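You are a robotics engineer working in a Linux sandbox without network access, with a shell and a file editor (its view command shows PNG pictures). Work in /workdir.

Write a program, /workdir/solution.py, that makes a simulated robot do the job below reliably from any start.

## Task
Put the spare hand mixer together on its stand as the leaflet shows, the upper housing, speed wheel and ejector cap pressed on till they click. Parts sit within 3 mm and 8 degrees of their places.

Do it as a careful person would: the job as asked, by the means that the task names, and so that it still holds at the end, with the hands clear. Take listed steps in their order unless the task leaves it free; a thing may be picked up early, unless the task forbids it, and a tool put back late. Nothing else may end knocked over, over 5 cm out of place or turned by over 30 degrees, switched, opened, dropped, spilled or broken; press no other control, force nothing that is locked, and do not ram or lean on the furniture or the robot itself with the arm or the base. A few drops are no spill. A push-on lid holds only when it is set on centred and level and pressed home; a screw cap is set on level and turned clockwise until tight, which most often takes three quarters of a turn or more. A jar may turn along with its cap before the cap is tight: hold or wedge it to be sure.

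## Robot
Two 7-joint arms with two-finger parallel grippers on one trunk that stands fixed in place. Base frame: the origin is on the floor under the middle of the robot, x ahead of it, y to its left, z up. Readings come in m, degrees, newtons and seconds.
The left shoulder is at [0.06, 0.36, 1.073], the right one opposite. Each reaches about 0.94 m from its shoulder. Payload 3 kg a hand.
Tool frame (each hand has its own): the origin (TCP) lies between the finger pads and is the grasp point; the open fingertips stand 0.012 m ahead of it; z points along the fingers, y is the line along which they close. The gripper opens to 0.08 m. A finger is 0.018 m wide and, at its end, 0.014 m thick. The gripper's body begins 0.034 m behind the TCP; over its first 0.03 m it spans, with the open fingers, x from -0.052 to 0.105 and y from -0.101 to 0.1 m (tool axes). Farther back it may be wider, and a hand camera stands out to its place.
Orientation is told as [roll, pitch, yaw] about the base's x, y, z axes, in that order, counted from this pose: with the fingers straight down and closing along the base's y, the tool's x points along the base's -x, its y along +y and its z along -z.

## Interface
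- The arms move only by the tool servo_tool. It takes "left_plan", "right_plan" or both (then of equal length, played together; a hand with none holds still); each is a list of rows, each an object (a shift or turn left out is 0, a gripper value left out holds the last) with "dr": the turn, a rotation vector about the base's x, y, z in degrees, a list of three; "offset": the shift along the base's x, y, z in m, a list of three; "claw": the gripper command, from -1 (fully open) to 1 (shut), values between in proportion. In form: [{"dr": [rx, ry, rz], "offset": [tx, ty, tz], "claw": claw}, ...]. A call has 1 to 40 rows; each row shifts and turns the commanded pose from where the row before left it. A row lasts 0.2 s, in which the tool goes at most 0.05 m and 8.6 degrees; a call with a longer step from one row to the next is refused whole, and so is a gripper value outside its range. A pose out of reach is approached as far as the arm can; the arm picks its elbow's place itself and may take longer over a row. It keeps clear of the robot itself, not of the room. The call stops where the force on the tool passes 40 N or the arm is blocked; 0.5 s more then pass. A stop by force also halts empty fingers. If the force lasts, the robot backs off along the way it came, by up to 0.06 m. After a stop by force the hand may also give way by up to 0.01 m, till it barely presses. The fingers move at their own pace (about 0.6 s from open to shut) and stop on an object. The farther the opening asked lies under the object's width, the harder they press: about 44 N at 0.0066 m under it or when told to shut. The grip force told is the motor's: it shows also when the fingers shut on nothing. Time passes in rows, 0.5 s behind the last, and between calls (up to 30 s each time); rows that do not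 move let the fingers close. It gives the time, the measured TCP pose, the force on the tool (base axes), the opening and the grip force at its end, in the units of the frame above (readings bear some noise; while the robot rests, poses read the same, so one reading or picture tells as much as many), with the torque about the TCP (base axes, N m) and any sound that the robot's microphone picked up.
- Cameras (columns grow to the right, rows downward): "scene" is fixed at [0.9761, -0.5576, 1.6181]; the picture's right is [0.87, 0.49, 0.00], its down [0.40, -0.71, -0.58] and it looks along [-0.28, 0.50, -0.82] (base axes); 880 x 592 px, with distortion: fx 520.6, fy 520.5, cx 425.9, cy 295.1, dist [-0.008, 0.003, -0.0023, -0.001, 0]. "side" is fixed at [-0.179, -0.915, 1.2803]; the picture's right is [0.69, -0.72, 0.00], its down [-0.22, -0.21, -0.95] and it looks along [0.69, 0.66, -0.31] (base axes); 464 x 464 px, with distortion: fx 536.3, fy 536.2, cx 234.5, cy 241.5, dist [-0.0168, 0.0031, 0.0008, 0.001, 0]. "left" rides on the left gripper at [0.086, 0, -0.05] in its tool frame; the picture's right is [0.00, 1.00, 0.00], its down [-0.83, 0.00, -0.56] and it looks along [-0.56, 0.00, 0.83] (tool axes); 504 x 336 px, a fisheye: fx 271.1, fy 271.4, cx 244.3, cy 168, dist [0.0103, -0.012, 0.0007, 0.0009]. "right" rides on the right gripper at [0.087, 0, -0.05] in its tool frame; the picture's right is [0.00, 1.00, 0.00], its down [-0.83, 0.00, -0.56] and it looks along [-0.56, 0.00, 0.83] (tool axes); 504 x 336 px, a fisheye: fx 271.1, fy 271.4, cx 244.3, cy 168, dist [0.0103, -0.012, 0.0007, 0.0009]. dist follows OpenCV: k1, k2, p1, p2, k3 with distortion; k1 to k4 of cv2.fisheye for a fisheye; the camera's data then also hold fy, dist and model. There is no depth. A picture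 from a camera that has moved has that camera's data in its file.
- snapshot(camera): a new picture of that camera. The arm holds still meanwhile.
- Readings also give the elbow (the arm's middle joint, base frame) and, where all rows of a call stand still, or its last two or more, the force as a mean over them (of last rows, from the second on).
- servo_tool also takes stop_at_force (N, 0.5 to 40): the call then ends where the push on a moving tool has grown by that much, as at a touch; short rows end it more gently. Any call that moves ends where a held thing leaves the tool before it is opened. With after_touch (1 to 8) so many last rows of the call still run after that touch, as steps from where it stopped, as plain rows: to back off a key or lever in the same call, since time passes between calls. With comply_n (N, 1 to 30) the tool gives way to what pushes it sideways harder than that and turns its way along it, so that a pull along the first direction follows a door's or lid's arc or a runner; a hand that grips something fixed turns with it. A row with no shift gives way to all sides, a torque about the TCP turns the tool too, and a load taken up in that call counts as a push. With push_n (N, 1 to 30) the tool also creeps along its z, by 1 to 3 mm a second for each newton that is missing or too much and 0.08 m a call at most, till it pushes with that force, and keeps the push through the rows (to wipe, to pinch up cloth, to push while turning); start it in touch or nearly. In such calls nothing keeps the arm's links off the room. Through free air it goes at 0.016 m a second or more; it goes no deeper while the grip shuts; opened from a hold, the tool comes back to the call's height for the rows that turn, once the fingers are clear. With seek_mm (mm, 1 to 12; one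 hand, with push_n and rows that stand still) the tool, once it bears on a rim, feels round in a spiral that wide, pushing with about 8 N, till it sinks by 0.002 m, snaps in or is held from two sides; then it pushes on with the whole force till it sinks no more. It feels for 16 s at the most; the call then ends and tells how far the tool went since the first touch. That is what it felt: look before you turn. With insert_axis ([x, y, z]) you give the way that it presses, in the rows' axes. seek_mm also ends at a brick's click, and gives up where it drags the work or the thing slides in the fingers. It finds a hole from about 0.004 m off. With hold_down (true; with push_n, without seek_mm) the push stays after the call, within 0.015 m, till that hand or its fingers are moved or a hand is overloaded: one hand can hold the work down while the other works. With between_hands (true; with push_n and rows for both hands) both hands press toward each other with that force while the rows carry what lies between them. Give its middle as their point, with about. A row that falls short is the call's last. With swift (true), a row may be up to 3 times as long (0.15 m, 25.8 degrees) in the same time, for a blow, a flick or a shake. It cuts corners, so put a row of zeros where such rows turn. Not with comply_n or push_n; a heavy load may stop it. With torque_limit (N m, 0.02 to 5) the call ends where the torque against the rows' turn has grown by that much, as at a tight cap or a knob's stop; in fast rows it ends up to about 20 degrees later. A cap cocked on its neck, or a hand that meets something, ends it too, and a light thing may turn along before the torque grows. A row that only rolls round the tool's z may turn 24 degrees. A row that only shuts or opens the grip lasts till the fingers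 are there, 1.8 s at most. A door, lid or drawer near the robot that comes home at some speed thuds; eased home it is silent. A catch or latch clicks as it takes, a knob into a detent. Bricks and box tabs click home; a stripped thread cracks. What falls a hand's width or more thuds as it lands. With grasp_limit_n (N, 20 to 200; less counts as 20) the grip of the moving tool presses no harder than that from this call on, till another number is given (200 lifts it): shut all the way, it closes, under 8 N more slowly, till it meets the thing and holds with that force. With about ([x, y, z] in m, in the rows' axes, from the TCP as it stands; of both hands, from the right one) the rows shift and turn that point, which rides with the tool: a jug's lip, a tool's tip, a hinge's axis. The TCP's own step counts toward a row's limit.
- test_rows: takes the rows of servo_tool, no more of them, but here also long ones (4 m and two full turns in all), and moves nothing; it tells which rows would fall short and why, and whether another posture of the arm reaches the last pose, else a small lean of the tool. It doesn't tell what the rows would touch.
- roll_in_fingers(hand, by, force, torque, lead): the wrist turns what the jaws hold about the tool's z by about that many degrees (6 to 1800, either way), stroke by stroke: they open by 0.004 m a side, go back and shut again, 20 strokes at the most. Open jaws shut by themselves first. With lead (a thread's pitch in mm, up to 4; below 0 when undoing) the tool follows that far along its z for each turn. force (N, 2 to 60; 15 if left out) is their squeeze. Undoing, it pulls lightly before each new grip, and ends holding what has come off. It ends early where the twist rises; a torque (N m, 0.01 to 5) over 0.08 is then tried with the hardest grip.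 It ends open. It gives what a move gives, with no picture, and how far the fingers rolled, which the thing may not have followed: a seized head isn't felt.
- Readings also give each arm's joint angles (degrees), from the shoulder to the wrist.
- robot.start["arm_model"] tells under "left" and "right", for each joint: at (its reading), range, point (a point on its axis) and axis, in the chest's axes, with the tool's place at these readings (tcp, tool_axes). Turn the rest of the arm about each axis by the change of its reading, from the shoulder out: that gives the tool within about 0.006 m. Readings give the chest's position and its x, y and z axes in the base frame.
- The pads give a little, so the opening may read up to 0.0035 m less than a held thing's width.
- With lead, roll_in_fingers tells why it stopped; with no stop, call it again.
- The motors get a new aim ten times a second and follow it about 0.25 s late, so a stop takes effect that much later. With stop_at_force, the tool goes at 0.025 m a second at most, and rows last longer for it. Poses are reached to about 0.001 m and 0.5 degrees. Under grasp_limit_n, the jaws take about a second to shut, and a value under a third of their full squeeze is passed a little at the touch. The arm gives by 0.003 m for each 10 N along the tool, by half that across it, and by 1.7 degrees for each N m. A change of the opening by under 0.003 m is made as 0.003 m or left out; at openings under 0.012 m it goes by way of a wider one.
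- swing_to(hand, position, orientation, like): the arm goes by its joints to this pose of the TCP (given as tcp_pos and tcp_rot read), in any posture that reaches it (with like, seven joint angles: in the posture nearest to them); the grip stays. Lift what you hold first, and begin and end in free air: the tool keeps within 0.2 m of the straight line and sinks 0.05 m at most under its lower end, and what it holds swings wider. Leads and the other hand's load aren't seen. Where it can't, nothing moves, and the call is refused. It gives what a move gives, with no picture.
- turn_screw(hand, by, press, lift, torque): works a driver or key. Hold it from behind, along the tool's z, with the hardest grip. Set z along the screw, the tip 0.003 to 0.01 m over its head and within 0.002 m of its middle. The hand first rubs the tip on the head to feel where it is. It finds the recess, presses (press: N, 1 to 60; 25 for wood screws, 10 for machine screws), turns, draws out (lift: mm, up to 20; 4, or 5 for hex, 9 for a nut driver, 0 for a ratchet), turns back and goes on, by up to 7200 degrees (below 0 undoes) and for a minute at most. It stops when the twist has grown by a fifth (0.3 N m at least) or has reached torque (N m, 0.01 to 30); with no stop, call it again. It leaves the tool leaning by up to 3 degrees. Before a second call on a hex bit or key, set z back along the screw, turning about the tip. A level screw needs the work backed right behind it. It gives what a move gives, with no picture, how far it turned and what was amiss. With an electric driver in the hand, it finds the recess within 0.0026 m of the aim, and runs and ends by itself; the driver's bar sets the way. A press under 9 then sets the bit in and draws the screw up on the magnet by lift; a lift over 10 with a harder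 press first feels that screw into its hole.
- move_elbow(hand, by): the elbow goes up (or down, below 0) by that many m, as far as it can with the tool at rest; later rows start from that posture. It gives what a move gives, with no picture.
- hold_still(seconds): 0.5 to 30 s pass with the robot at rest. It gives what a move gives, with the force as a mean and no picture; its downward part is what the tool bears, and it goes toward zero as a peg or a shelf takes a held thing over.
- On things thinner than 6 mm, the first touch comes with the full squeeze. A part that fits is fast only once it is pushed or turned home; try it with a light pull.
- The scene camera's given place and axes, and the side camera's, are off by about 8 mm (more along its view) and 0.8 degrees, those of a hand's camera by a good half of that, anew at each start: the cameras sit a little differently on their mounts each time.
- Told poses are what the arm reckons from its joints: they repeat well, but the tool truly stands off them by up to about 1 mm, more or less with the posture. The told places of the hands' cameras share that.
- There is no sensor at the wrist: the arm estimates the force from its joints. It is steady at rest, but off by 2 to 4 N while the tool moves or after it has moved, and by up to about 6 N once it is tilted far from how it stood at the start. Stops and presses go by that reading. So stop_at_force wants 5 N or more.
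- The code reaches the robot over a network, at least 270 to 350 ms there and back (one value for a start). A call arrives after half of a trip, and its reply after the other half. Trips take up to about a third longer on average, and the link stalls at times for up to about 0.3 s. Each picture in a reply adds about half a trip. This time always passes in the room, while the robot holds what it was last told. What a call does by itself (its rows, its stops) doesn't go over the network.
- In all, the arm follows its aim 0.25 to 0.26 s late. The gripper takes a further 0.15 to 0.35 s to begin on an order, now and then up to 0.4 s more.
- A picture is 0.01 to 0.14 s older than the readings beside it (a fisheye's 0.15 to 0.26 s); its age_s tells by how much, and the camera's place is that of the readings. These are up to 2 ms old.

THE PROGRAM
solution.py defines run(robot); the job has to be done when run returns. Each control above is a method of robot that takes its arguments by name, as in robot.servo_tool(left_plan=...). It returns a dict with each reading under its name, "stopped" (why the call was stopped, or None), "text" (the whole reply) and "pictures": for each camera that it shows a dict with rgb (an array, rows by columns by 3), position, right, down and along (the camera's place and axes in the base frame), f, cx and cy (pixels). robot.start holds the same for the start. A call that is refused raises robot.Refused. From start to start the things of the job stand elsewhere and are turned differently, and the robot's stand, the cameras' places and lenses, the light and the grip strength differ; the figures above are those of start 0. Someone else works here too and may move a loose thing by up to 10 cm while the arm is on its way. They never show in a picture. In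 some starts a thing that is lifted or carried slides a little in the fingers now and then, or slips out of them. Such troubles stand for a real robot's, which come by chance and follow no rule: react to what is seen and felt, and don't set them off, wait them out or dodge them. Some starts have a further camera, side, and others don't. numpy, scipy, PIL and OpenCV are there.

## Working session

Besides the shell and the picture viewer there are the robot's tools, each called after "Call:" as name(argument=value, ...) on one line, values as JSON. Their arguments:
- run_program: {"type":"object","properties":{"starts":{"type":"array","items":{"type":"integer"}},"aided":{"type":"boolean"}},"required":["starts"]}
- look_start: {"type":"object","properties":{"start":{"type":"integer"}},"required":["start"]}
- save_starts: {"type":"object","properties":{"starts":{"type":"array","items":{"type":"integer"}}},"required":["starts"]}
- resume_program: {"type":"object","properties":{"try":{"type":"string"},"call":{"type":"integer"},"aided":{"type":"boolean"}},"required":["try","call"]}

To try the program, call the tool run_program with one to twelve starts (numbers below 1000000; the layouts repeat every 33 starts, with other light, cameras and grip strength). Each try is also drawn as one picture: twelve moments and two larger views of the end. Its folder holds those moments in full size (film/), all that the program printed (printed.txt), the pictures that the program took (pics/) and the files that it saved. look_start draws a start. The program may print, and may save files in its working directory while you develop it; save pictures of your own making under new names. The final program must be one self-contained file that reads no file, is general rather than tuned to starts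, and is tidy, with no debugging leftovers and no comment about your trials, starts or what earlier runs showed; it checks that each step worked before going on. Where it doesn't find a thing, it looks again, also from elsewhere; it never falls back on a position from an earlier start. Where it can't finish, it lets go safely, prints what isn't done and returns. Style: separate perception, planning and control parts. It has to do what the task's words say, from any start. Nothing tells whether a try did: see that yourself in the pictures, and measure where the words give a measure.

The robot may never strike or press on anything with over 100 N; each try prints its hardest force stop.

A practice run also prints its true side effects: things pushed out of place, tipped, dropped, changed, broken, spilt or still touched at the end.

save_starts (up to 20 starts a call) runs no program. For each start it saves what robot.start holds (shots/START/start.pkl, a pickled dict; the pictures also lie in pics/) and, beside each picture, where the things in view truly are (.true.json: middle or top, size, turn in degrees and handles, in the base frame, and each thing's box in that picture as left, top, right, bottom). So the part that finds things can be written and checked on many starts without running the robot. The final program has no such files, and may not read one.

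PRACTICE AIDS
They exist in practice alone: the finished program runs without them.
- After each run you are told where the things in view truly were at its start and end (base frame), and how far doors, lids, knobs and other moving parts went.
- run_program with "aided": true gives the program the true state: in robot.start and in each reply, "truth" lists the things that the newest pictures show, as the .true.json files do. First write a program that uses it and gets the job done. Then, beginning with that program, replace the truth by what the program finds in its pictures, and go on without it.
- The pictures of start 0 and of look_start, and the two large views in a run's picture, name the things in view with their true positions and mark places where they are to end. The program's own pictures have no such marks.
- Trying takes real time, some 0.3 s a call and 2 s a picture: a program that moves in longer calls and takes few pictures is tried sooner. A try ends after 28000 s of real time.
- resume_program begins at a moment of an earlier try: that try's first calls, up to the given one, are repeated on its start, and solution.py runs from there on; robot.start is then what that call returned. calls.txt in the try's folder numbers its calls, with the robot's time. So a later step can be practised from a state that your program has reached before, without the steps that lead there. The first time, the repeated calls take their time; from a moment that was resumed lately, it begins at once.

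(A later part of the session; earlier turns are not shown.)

```bash
cd /workdir && wc -l src/*.py && cat mk && cat ed.py && cat src/j_job.py
```

```text
    99 src/a_geometry.py
   165 src/b_mesh.py
   223 src/c_shapes.py
   191 src/d_view.py
   136 src/e_fit.py
   181 src/f_find.py
   219 src/g_bench.py
   552 src/h_plan.py
   197 src/i_control.py
   363 src/j_job.py
  2326 total
#!/bin/bash
cd /workdir; (cat src/*.py exp/tail.py exp/cases.py; echo "hook_cases(open('cases.pkl','wb'))"; echo "OPT=dict($1)") > solution.py; python -m py_compile solution.py
def sub(f,a,b):
    f='/workdir/src/'+f if '/' not in f else f
    s=open(f).read();assert s.count(a)==1,(f,s.count(a),a);open(f,'w').write(s.replace(a,b))


class Job:
    """Takes the steps of the leaflet in turn, and checks each."""

    ROUNDS = 14     # how often one step may be begun
    PROBES = 14

    def __init__(self, robot):
        self.link, self.bench = Link(robot), Bench()
        self.arms = {hand: Arm(self.link, hand, self.bench) for hand in ("left", "right")}
        self.left, self.right = self.arms.values()
        self.seated = {}        # the part of each step that is done

    def other(self, arm):
        return self.right if arm is self.left else self.left

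    def steps_left(self):
        return [step for step in STEPS if step not in self.seated]

    def strategy(self, step):
        return Strategy(self.bench, {hand: arm.planner for hand, arm in self.arms.items()}, step)

    # ---- Looking ----

    def survey(self):
        """Finds everything on the table, and the cameras' true places on the hands."""
        bench, start = self.bench, self.link.robot.start
        first = [View(start["pictures"][hand], arm.camera, self.link.tools, arm.opening) for hand, arm in self.arms.items()]
        for view in first:
            view.learn_table()
            find_mount(view)
        views = {}
        for arm, places in ((self.left, [(600, 180, 220, 0, 0), (700, 220, 210, 0, 12)]),
                            (self.right, [(600, -380, 200, 0, 5), (560, -120, 220, 0, 12), (600, -230, 220, 0, 0)])):
            views[arm] = []
            for x, y, height, yaw, tilt in places:
                arm.travel(pointing(x, y, bench.level + height, yaw, tilt), opening=10)
                views[arm].append(arm.look())
            if arm is self.left:
                arm.park()
        for _ in range(2):
            bench.bodies.clear()
            anchors = [bench.discover(views[self.right][1:], STAND), bench.discover(views[self.left], BOARD)]
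            if None in anchors:
                raise Failure("the stand or the drying board is not to be seen")
            bench.calibrate(first + views[self.left] + views[self.right], anchors)
        trace("level", bench.level, [arm.camera.pose[:3, 3] for arm in self.arms.values()])  # DEV
        bench.discover(views[self.right], LEAFLET)
        trace("leaflet", bench.dbg)  # DEV
        for kind in sorted((step.kind for step in STEPS), key=lambda kind: -kind.shape.radius):
            near = anchors[1].centre() if kind in BOARD_WARE else anchors[0].centre() - [100, 100, 0]
            if not bench.discover(views[self.left if kind in (LOWER, *BOARD_WARE) else self.right], kind):
                trace("NOT FOUND", kind.name, bench.dbg)  # DEV
                if not bench.discover(self.look_round(near, 220, 2), kind):
                    bench.missing.append(Body(kind, shift(*near)))

    def look_round(self, target, far, count=3):
        """Pictures of a place from several sides, with the hand that is nearer to it."""
        arm, views = self.left if target[1] > 40 else self.right, []
        self.other(arm).park()
        for _ in range(count):
            tool = arm.planner.viewpoint(target, far, [view.tools[arm.hand] for view in views])
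            if tool is not None:
                arm.travel(tool, 10)
                views.append(arm.look())
        return views

    def suspects(self, part, seats):
        """The spots at which a missing part may be: where it was, then what shows farther and farther off."""
        last = part.centre()
        for seat in seats:
            if np.linalg.norm((seat - part.pose)[:2, 3]) < 30:
                yield apply(seat, part.kind.shape.middle)
        if self.bench.bears(part):
            yield last
        places = product(np.linspace(*WORK_AREA[:, 0], 5)[1::2], np.linspace(*WORK_AREA[:, 1], 9)[1::2])
        for place in [last[:2], *sorted(map(np.array, places), key=lambda place: np.linalg.norm(place - last[:2]))]:
            views = self.look_round(np.r_[place, self.bench.level], 280)
            if len(views) > 1:
                spots = self.bench.traces(views, part.kind, place, 200)
                trace("traces", place, np.array(spots[:4]))  # DEV
                yield from spots[:3]

    def search(self, part):
        """Finds a missing part, however it lies; if it sits in its place, its step is done."""
        kind, bench, tried, finds = part.kind, self.bench, [], []
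        steps = [step for step in self.steps_left() if step.kind is kind and bench.all(step.parent)]
        seats = [bench.goal(step) for step in steps]
        for spot in self.suspects(part, seats):
            if all(np.linalg.norm(spot - other) > 0.4 * kind.shape.radius for other in tried):
                tried.append(spot)
                views = self.look_round(spot, 150 + min(1.2 * kind.shape.radius, 120))
                near = [pose for pose in (part.pose, *seats)
                        if np.linalg.norm(apply(pose, kind.shape.middle) - spot) < kind.shape.radius]
                value, body = bench.retrieve(views, kind, spot, near) if views else (0.0, None)
                trace("retrieve", spot, value, body)  # DEV
                if value > kind.sure - 0.1:
                    finds.append((value * bench.trust(body), body, views))
                    if finds[-1][0] >= kind.sure:
                        break
        if not finds:
            raise Failure(f"the {kind.name} is not to be found")
        _, body, views = max(finds, key=worth)
        bench.regain(part, body)
        for step in steps:
            parent = bench.all(step.parent)[0]
            if distance(body.pose, bench.goal(step)) < 12 and (self.link.clicked or not step.clicks):
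                fit([(view, parent) for view in views], [parent.believe(SETTLED)], bench.bodies, (3, 2))
                if step.holds(inverse(parent.placed()) @ body.pose):
                    self.note_seated(step, body)

    def inspect(self, step):
        """Looks at the mixer, corrects the pose of the step's parent, and tells whether all is still in place."""
        parent, target = self.bench.all(step.parent)[0], self.bench.goal(step)[:3, 3]
        for view in self.look_round(target, 170, 1):
            self.bench.refit(view, parent, SETTLED)
            trace("parent", self.bench.dbg, parent)  # DEV
            for done, part in list(self.seated.items()):
                shows = Edges(view, part, self.bench.bodies).in_sight > 0.3
                if shows and done in self.seated and done.kind is not LOWER and not done.clicks:
                    self.confirm(view, done, Bench.DOUBTFUL)
        return not self.bench.missing

    def confirm(self, view, step, sure):
        """Checks a seated part in a picture; if it does not show in its place, it counts as missing."""
        part = self.seated[step]
        value = self.bench.refit(view, part, SEATED)
        trace("  confirm", step.kind.name, value, difference(part.pose, step.seat), part)  # DEV
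        if value > sure and step.holds(part.pose):
            part.pose = part.resting_pose()
            return
        for done, other in list(self.seated.items()):
            if part in (other, other.carrier):
                del self.seated[done]
                self.bench.lose(other)

    def note_seated(self, step, part):
        parent = self.bench.all(step.parent)[0]
        part.pose, part.carrier = inverse(parent.placed()) @ part.placed(), parent
        self.seated[step] = part.stand_at(step.seat[2, 3])
        self.link.clicked = False

    # ---- Handling ----

    def fetch(self, step):
        """Goes to a loose part, looks at it closely, and takes it."""
        strategy = self.strategy(step)
        parts = self.bench.loose(step.kind)
        in_the_way = [part for part in parts if np.linalg.norm((part.placed() - self.bench.goal(step))[:2, 3]) < 60]
        options = [(part, *strategy.taking(part)) for part in in_the_way or parts]
        part, hand, choice = min(options, key=lambda option: option[2].cost - 50 * option[0].strayed)
        arm = self.arms[hand]
        try:
            for _ in range(3):
                if choice.cost == np.inf:
                    self.shove(part, strategy)
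                    raise Setback(f"no hand could take the {step.kind.name} where it was")
                trace("plan", hand, choice.cost, choice.grasp[1:], choice.tool[:3, 2], choice.grasp.pose[:3, 2:].T)  # DEV
                self.other(arm).park()
                arm.travel(choice.tool @ shift(z=-Planner.HOVER), choice.grasp.approach_opening)
                believed = part.pose
                if not self.bench.refind(arm.look(), part):
                    trace("not there", self.bench.dbg, part)  # DEV
                    raise Setback(f"the {step.kind.name} is not where it was")
                trace("pre", self.bench.dbg, part, difference(part.pose, believed))  # DEV
                far, angle = step.kind.offset(part.pose, believed)
                if far < 7 and angle < 14:
                    break
                hand, choice = strategy.taking(part)
                arm = self.arms[hand]
            else:
                raise Setback(f"the {step.kind.name} does not show clearly")
            arm.take(part, choice.grasp, part.pose @ inverse(believed) @ choice.tool)
        except Setback:
            self.bench.lose(part)
            raise
        self.bench.finds.clear()
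        if step.kind is not SPRING and (step.kind is not BEATER or part.strayed):
            spread = TUMBLED if arm.grasp.use == TO_FREE else SNATCHED if lean(believed) > 3 else GRIPPED
            self.bench.refit_held(arm.look(), part, spread)
            trace("  taken", *self.bench.dbg, part)  # DEV
        arm.lift(45 if step.kind is BEATER else 25)
        return arm

    def shove(self, part, strategy):
        """Pushes a part that no hand can take a little way over the table, if there is a way to."""
        hand, shove = strategy.shoving(part)
        trace("shove", hand, shove and (shove.cost, shove.start[:3, 2:].T, shove.end[:3, 3]))  # DEV
        if shove:
            arm = self.arms[hand]
            self.other(arm).park()
            arm.travel(shove.start @ shift(z=-Planner.HOVER), opening=0)
            if arm.feel(shove.start, 4, 2.5) < 2.5:
                arm.feel(shove.end, 4)
                part.pose = shove.outcome
                trace("  shoved", part, difference(arm.pose, shove.end))  # DEV
            arm.back_away()

    def put_down(self, arm, outlook=lambda ghost: 0.0):
        """Sets the held part down on a free spot of the table."""
        part, bench = arm.load, self.bench
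        near = MEETING_PLACE if part.kind is BEATER else arm.pose[:2, 3]
        choice = arm.planner.put_down(part, arm.grasp, near, outlook)
        if choice.cost == np.inf:
            raise Failure(f"there is no room to put the {part.kind.name} down")
        goal = choice.tool @ part.pose
        trace("put down", choice.cost, choice.fall, goal[:3, 3], lean(goal), choice.tool[:3, 2])  # DEV
        self.other(arm).park()
        arm.travel(shift(z=30) @ choice.tool)
        bench.refit_held(arm.look(), part, SAGGED)
        trace("  in hand", *bench.dbg, part)  # DEV
        short = arm.feel(shift(z=-choice.fall - 6) @ choice.tool, expected=choice.fall + 9)
        trace("  touched", short - choice.fall - 6)  # DEV
        arm.follow([shift(z=0.5) @ arm.pose])
        arm.release()
        bench.lose(part)

    def hand_over(self, giver, step):
        """Holds the beater out for the other hand, which takes it by its stem."""
        taker, part, bench, strategy = self.other(giver), giver.load, self.bench, self.strategy(step)
        offer = strategy.meeting(giver.hand, taker.hand, part, giver.grasp.release_opening)
        if offer is None:
            raise Setback("the beater cannot be passed on as it is held")
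        giver.travel(offer)
        bench.refit_held(giver.look(), part, (1, 0.5, 3, 2, 2, 2))
        trace("  in hand", *bench.dbg, part)  # DEV
        seen, hands = Body(part.kind, part.placed(self.link.tools)), [hand_body(giver.pose, giver.grasp.release_opening)]
        choice = taker.planner.take(seen, GRASPS[part.kind], strategy.sequels[taker.hand], hands)
        if choice.cost == np.inf:
            raise Setback("the other hand cannot take the beater")
        trace("  taker", choice.cost, choice.tool[:3, 2], offer[:3, 2])  # DEV
        taker.travel(choice.tool @ shift(z=-110), 30, hands)
        taker.settle(choice.tool @ shift(z=-Planner.HOVER), 15)
        believed = seen.pose
        bench.refit(taker.look(), seen, (2, 2, 2, 1, 1, 2))
        trace("  taker sees", bench.dbg, difference(seen.pose, believed), seen)  # DEV
        part.pose = inverse(giver.pose) @ seen.pose
        try:
            giver.check_load()
            taker.take(part, choice.grasp, seen.pose @ inverse(believed) @ choice.tool)
        except Setback:
            taker.back_away(70)
            raise
        giver.load = None
        giver.set_opening(giver.grasp.approach_opening)
        giver.back_away(70)
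        giver.park()
        taker.check_load()
        return taker

    def seat(self, arm, step):
        """Brings the held part over its place, looks, and sets it in."""
        part, bench, parent = arm.load, self.bench, self.bench.all(step.parent)[0]
        choice = arm.planner.leave(step, arm.planner.leavings(step, [arm.grasp]))
        if choice.cost == np.inf:
            raise Setback(f"the {part.kind.name} cannot be set in as it is held")
        spin = inverse(bench.goal(step)) @ choice.tool @ inverse(arm.grasp.pose)
        over = shift(z=step.entry + (40 if step.kind is UPPER else 15)) @ bench.goal(step) @ spin @ inverse(part.pose)
        if step.kind is BEATER:
            arm.travel(shift(z=15) @ over @ shift(z=-70))
            arm.settle(over, 20)
        else:
            arm.travel(over)
        view = arm.look()
        bench.refit_held(view, part, SWUNG if step.kind in (UPPER, BEATER) else SAGGED)
        trace("  in hand", *bench.dbg, part)  # DEV
        if step.kind not in (UPPER, BEATER):
            bench.refit(view, parent, SETTLED)
            trace("parent", bench.dbg, parent)  # DEV
        self.insert(arm, step, bench.goal(step) @ spin @ inverse(part.pose))
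        arm.release()
        part.pose = bench.goal(step) @ spin
        self.note_seated(step, part)
        view = arm.look()
        if step.kind not in (UPPER, BEATER):
            bench.refit(view, parent, SETTLED)
        if step.clicks:
            bench.refit(view, part, SETTLED)
            trace("  clicked", bench.dbg, part)  # DEV
        else:
            self.confirm(view, step, 0.3)

    def insert(self, arm, step, target):
        """Lowers the part by feel; where it stays high, it tries the likeliest spot beside. Catches are pressed home."""
        clear, deep = step.entry + 3, min(step.fall + 2, step.entry - 1.5) if step.fall else 3.5
        arm.settle(shift(z=arm.pose[2, 3] - target[2, 3]) @ target)
        if arm.feel(shift(z=clear) @ target, 3, 2) > 2:
            arm.lift(20)
            raise Setback(f"the {step.kind.name} meets something over its place")
        aside, probes, presses = np.zeros(2), [], 0
        while len(probes) < self.PROBES and presses < 3:
            arm.settle(shift(*aside, clear) @ target)
            height = arm.feel(shift(*aside, -2.5) @ target) - 2.5
            trace("down", aside, height, difference(arm.pose, target), arm.link.reading[arm.hand + "_contact_force"])  # DEV
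            if height < deep and not step.clicks:
                arm.follow([shift(z=0.7) @ arm.pose])
                return
            if height < deep and not self.link.clicked:
                arm.press(28)
                presses += 1
                trace("pressed", self.link.clicked, difference(arm.pose, target))  # DEV
            if step.clicks and self.link.clicked:
                return
            probes.append([*(arm.pose - target)[:2, 3] / 2 + aside / 2, height])
            arm.follow([shift(z=clear - height) @ arm.pose])
            aside = next_probe(probes)
        arm.lift(30)
        raise Setback(f"the {step.kind.name} does not go home")

    # ---- The whole job ----

    def advance(self, step):
        """One round for a step: from empty hands and known places, it takes the part and does with it what it can."""
        for arm in self.arms.values():
            arm.check_load()
            if arm.load:
                self.put_down(arm, self.strategy(step).outlook)
        while self.bench.missing:
            self.search(self.bench.missing[0])
        if step in self.seated or (step.kind is UPPER or step is STEPS[-2]) and not self.inspect(step):
            return
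        arm = self.fetch(step)
        if arm.grasp.use == TO_PASS:
            arm = self.hand_over(arm, step)
        if arm.grasp.use == TO_SEAT:
            self.seat(arm, step)

    def assemble(self):
        self.survey()
        rounds = dict.fromkeys(STEPS, 0)
        while self.steps_left() or not self.inspect(STEPS[-1]):
            step = self.steps_left()[0]
            trace("==", step.kind.name, self.link.reading["clock"])  # DEV
            rounds[step] += 1
            if rounds[step] > self.ROUNDS:
                raise Failure(f"the {step.kind.name} could not be put in place")
            try:
                self.advance(step)
            except Setback as setback:
                print(f"Setback: {setback}.")

    def clear_away(self):
        """Puts down what is still held, and takes both hands away."""
        for arm in sorted(self.arms.values(), key=lambda arm: arm.load is None):
            try:
                if arm.load:
                    self.put_down(arm)
                arm.park()
            except (Setback, Failure) as trouble:
                print(f"While clearing away: {trouble}.")


def run(robot):
    job = Job(robot)
    try:
        job.assemble()
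    except Exception as trouble:
        print(f"Stopped: {trouble}.")
        print(__import__("traceback").format_exc()[-900:] if not isinstance(trouble, (Setback, Failure)) else "")  # DEV
    job.clear_away()
    left = [step.kind.name for step in job.steps_left()]
    print(f"Not done: {', '.join(left)}." if left else "Done: the mixer is assembled.")
```

```bash
cd /workdir && cat src/c_shapes.py
```

```text
# Each shape stands on its origin. The mixer's front, where the beaters go in, is toward -x.

def stand_shape():
    shape = Shape(2.5).box(256, 112, 1, 20, fillet=2.5, crease=0)
    shape.loft([oval(95, 44, 20), oval(97, 46, 28), oval(95, 44, 28), oval(93, 42, 20)],
               shift(-16), caps=(False, False))
    for y in (-28, 28):
        at = shift(102, y)
        shape.lathe([(9, 20), (9, 45.6), (5.4, 45.6), (3.5, 43.6), (3.5, 20)], at, caps=(False, False))
        shape.outline(circle(3.5, 43.6), at).outline(circle(9, 20), at)
    return shape


def board_shape():
    shape = Shape(2.5).box(220, 130, 0, 7.5, fillet=1, crease=0)
    for x in (-70, 10):
        shape.lathe([(7, 7.5), (7, 33.3)], shift(x, 35.5)).outline(circle(7, 7.5), shift(x, 35.5))
    for x in (-25, 35):
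        shape.lathe([(7, 7.5), (7, 18)], shift(x, -40), crease=0, rim=0)
    return shape.lathe([(3, 7.5), (3, 19)], shift(-80, -40), crease=0, rim=0)


def lower_housing_shape():
    wall = [(89.5, 38.5, 0), (92.3, 41.2, 3), (92.3, 41.2, 27.6), (88.6, 37.7, 27.9), (88.6, 37.7, 31.5),
            (87.9, 36.5, 33.8), (86, 34.9, 33.8), (86, 34.9, 26), (89, 38, 24), (89, 38, 4)]
    shape = Shape(2.0).loft([oval(*level) for level in wall], caps=(True, False))
    for y in (-17.5, 17.5):
        shape.lathe([(7.9, 4), (7.9, 16.8), (4.3, 16.8), (4.3, 4)], shift(-50, y), caps=(False, False))
    for x, y, length, width, top in ((0, 0, 33.4, 51.4, 14.7), (74, 0, 19.2, 33.4, 15.6),
                                     (33.5, -19.5, 19.4, 21.4, 14.7), (33.5, 19.5, 19.4, 21.4, 14.7)):
        flaps = [(4, 4), (0, top), (3.4, top), (6.4, 4)]
        shape.loft([rectangle(length - less, width - less, z) for less, z in flaps], shift(x, y),
                   caps=(False, False), crease=0.5, rim=0.5)
    return shape


def upper_housing_shape():
    dome = [(0, 0, 0), (0.3, 0.4, 20), (2.6, 3.2, 34), (10.3, 9.5, 44), (22, 17, 48.5)]
    shape = Shape(2.0).loft([oval(92.2 - a, 41.2 - b, z, 4.15) for a, b, z in dome])

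    def side(inset, y):
        bend = [[47 + (18.5 - inset) * np.cos(a), 74.9 + (18.5 - inset) * np.sin(a), y]
                for a in np.radians([20, 37, 55, 72, 90])]
        front, top, under = inset - 70, 93.4 - inset, 71 + inset
        return np.array([[66.5 - inset, under, y], *bend, [front + 3.6, top, y], [front, top - 3.6, y],
                         [front, under + 1, y], [front + 1, under, y]])

    shape.loft([side(3.6, -12.9), side(0, -9.3), side(0, 9.3), side(3.6, 12.9)], turn(x=90), crease=0)
    for length, foot, head in ((26.5, -56.75, -56.75), (24, 59, 53.5)):
        shape.loft([rectangle(length, 25.8, z, 6) + [x, 0, 0] for x, z in ((foot, 45.5), (head, 75))], crease=0)
    for x, radius, top in ((-56, 3.9, 102.7), (-20, 2.85, 101.8)):
        shape.lathe([(radius, 93.4), (radius, top - 1), (radius - 1, top)], shift(x), crease=3, rim=3)
        shape.outline(circle(radius, 93.4), shift(x), weight=3)
    return shape


def motor_shape():
    shape, axis = Shape(1.5).box(26, 44, 0, 36, fillet=2.5, crease=0), shift(z=18) @ turn(y=90)
    for x in (-18.1, 18.1):
        shape.box(9.7, 32.2, 13.3, 32.7, shift(x), fillet=3.8, crease=0)
    for radius, start, end in ((2.4, -66.3, -23), (6.8, 25, 39.7), (2.2, 39.7, 58), (16.2, 58, 59.6)):
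        shape.lathe([(radius, start), (radius, end)], axis)
    for angle in range(0, 180, 30):
        shape.box(32.4, 1, 48, 58, axis @ turn(z=angle), crease=0, rim=0)
    return shape


def wheel_shape():
    return Shape(1.0).lathe([(4, 0), (4, 12), (14.4, 12), (14.4, 19.6), (6.5, 19.6), (6.5, 31), (4, 31),
                             (4, 41.8), (2.2, 43.6)], count=24)


def brush_shape():
    shape = Shape(1.0).box(12, 14, 0, 36, fillet=1, crease=0)
    for side in (-90, 90):
        shape.outline(rectangle(6.2, 8.4, 7), shift(z=17.7) @ turn(x=side))
    return shape


def switch_shape():
    return Shape(1.0).box(12, 26, 0, 33.6, crease=0.3).box(6, 7.8, 33.6, 38.8).outline(rectangle(6, 7.8, 33.6))


def yoke_shape():
    shape = Shape(1.0).box(18, 56, 0, 8.3).lathe([(3.45, 8), (3.45, 22.2), (1.7, 24)])
    for y in (-17.5, 17.5):
        shape.outline(circle(4.8, 0), shift(0, y, 8.3)).outline(circle(4.8, 0), shift(y=y) @ turn(x=180))
    return shape


def spring_shape():
    shape = Shape(0.7).lathe([(6.4, 1.2), (6.4, 14.6)], caps=(False, False), crease=0)
    for z in (0.8, 15):
        wire = [(5.7 + 0.8 * np.cos(a), z + 0.8 * np.sin(a)) for a in np.radians(np.arange(-90, 271, 45))]
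        shape.lathe(wire, caps=(False, False), crease=0)
    return shape


def cap_shape():
    shape = Shape(0.8).lathe([(8.9, 0), (8.9, 14.3), (7.8, 15.3), (5.75, 16.5), (2.9, 17.6)], crease=0)
    return shape.outline(circle(4.6, 0), turn(x=180), weight=3)


def speed_wheel_shape():
    shape = Shape(0.8).lathe([(10.6, 0), (10.6, 12), (9, 13.5)], crease=0)
    return shape.outline(circle(3.3, 0), turn(x=180), weight=3)


def beater_shape():
    shape = Shape(1.5).lathe([(3, 0), (3, 74)], count=12, crease=2, rim=2)
    loop = np.array([[21.3 * np.sin(a), 0, 106 - 34.3 * np.cos(a)] for a in np.radians(np.arange(0, 361, 30))])
    for quarter in (turn(), turn(z=90)):
        for start, end in zip(loop, loop[1:]):
            run = end - start
            at = quarter @ shift(*start) @ turn(y=np.degrees(np.arctan2(run[0], run[2])))
            shape.lathe([(1.5, 0), (1.5, np.linalg.norm(run))], at, count=6, caps=(False, False), crease=0, rim=0.5)
    return shape


def finger_shape():
    """A finger in the tool frame, with its pad's face at y = 0; only the pad's outline is looked for."""
    shape = Shape(0.7).loft([rectangle(16, 14, z) for z in (-5.4, 9.45)], shift(y=7), crease=0, rim=0)
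    shape.loft([rectangle(21, 14, -34) + [0, 20, 0], rectangle(18, 7, -5.7) + [0, 11.5, 0]], crease=0, rim=0)
    for x in (-8.6, 8.6):
        face = [np.sign(x), 0, 0]
        shape.line([x, 1.2, 9.75], [x, 8.5, 9.75], face).line([x, 9.35, -4.7], [x, 9.3, 8.75], face)
        shape.line([-x, 1, -5.7], [-x, 7.05, -5.7], face).line([0.85 * x, 8.1, -5.7], [-0.85 * x, 8.05, -5.7], face)
    return shape


def leaflet_shape():
    return Shape(5.0).loft([rectangle(420, 3, 0), rectangle(420, 3, 257) + [0, 149, 0]])


# Colours are ranges of log(red / green), log(blue / green) and log(brightness), less those of the table top.
GREEN = ((-0.90, -0.25), (-0.10, 0.20), (-2.5, 0.4))
LIGHT_BLUE = ((-0.50, -0.25), (0.30, 0.48), (-0.7, 0.3))
DARK_BLUE = ((-0.90, -0.20), (0.47, 1.00), (-2.0, 0.1))
RED = ((0.38, 1.40), (-0.20, 0.25), (-2.0, 0.3))
COPPER = ((0.29, 0.90), (-1.80, -0.20), (-1.8, 0.5))
BRASS = ((0.09, 0.34), (-1.80, -0.30), (-1.8, 0.6))
YELLOW = ((-0.10, 0.12), (-1.00, -0.20), (-1.5, 0.5))
GREY = ((-0.22, -0.01), (0.07, 0.33), (-1.6, -0.15))
BLACK = ((-0.15, 0.12), (-0.08, 0.28), (-2.8, -0.75))
WHITE = ((-0.14, -0.02), (0.05, 0.23), (-0.4, 0.9))
STEEL = ((-0.27, -0.02), (0.04, 0.31), (-1.8, 0.9))


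class Kind:
    """A kind of thing and how to know it. Its first colour is the one that it is searched by."""

    def __init__(self, name, shape, colours, period=360, twin=None, rests=(0, 90), topples=0.92):
        self.name, self.shape, self.colours = name, shape, colours
        self.rests = rests      # the leans at which it can be put on a table
        self.topples = topples  # how readily it comes to lie on its side, from 0 to 1
        self.sure = 0.42 if STEEL in colours else 0.35     # the likeness from which a search for it ends
        self.period = period    # the turn about z after which it is the same; 0 if it is round
        self.spins = [turn(z=angle) for angle in range(0, 360, period or 15)]
        self.look_alikes = [np.eye(4)]
        if twin:                # a turn about its middle after which it has nearly the same outline
            self.look_alikes.append(shift(*shape.middle) @ turn(z=twin) @ shift(*-shape.middle))

    def offset(self, pose, reference):
        """How far apart two poses are, in mm and in degrees, where turns that change nothing do not count."""
        local = inverse(reference) @ pose
        twist = wrap(heading(local), self.period) if self.period else 0.0
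        return np.linalg.norm(apply(local, self.shape.middle) - self.shape.middle), np.hypot(lean(local), twist)

    def laid(self, pose, level=0.0):
        """The pose raised or lowered until the thing touches the level."""
        return shift(z=level - apply(pose, self.shape.cloud)[:, 2].min()) @ pose

    def ways_to_lie(self):
        """A pose on the height 0 for each side that the thing may come to rest on."""
        sides = np.arange(0, max(self.period, 1), np.clip(self.period / 2, 1, 90))
        return [self.laid(turn(y=rest) @ turn(z=side)) for rest in self.rests for side in (sides if rest % 180 else [0])]

    def odds(self, pose):
        """How likely the thing is to rest at this lean, against standing upright."""
        return self.topples ** (lean(pose) / 90)

    def alike(self, pose, reference):
        far, angle = self.offset(pose, reference)
        return far < 0.2 * self.shape.radius and angle < 300 / self.shape.radius


LEAFLET = Kind("leaflet", leaflet_shape(), [WHITE])
BOARD = Kind("drying board", board_shape(), [LIGHT_BLUE], twin=180)
STAND = Kind("stand", stand_shape(), [GREY, BLACK], twin=180)
LOWER = Kind("lower housing", lower_housing_shape(), [GREEN], twin=180, rests=(0,), topples=0.6)
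MOTOR = Kind("motor", motor_shape(), [COPPER, GREY, WHITE, BLACK], twin=180, topples=0.85)
WHEEL = Kind("worm wheel", wheel_shape(), [YELLOW], 0, rests=(0, 49, 115))
BRUSH = Kind("brush holder", brush_shape(), [BRASS], 180, twin=90)
SWITCH = Kind("speed switch", switch_shape(), [BLACK, RED], 180, twin=90)
YOKE = Kind("ejector yoke", yoke_shape(), [DARK_BLUE], 180)
SPRING = Kind("ejector spring", spring_shape(), [STEEL], 0, topples=1)
UPPER = Kind("upper housing", upper_housing_shape(), [WHITE, GREY], twin=180, rests=(0,), topples=0.8)
CAP = Kind("ejector cap", cap_shape(), [RED], 0)
DIAL = Kind("speed wheel", speed_wheel_shape(), [GREY, BLACK], 0)
BEATER = Kind("beater", beater_shape(), [STEEL], 90, twin=45, rests=(82,), topples=1)
FINGER = Kind("finger", finger_shape(), [BLACK])

BOARD_WARE = (BEATER, WHEEL, SPRING)
BOARD_TOP = 8.0
BOARD_SOCKETS = [(-70, 35.5, BOARD_TOP), (10, 35.5, BOARD_TOP)]

TABLE_HEIGHT = 740.0                            # a first guess, which the survey corrects
WORK_AREA = np.array([[545, -680], [1060, 480]])

# How far a pose may be off: along and about x, y and z of its frame.
RESTING = (20, 20, 0.1, 0.1, 0.1, 20)
LEANING = (20, 20, 0.1, 1, 1, 20)
SETTLED = (2, 2, 0.1, 0.05, 0.05, 2)
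SEATED = (2, 2, 1, 2, 2, 3)
TUMBLED = (5, 5, 5, 15, 15, 15)

# The same for a thing in the fingers: z is up and y the line along which they close.
GRIPPED = (1.5, 0.3, 0.3, 0.3, 0.5, 0.5)
SNATCHED = (2, 0.5, 1, 2, 3, 2)
SAGGED = (0.5, 0.3, 3, 0.3, 1, 0.5)
SWUNG = (1.5, 0.5, 3, 1, 4, 1)
```

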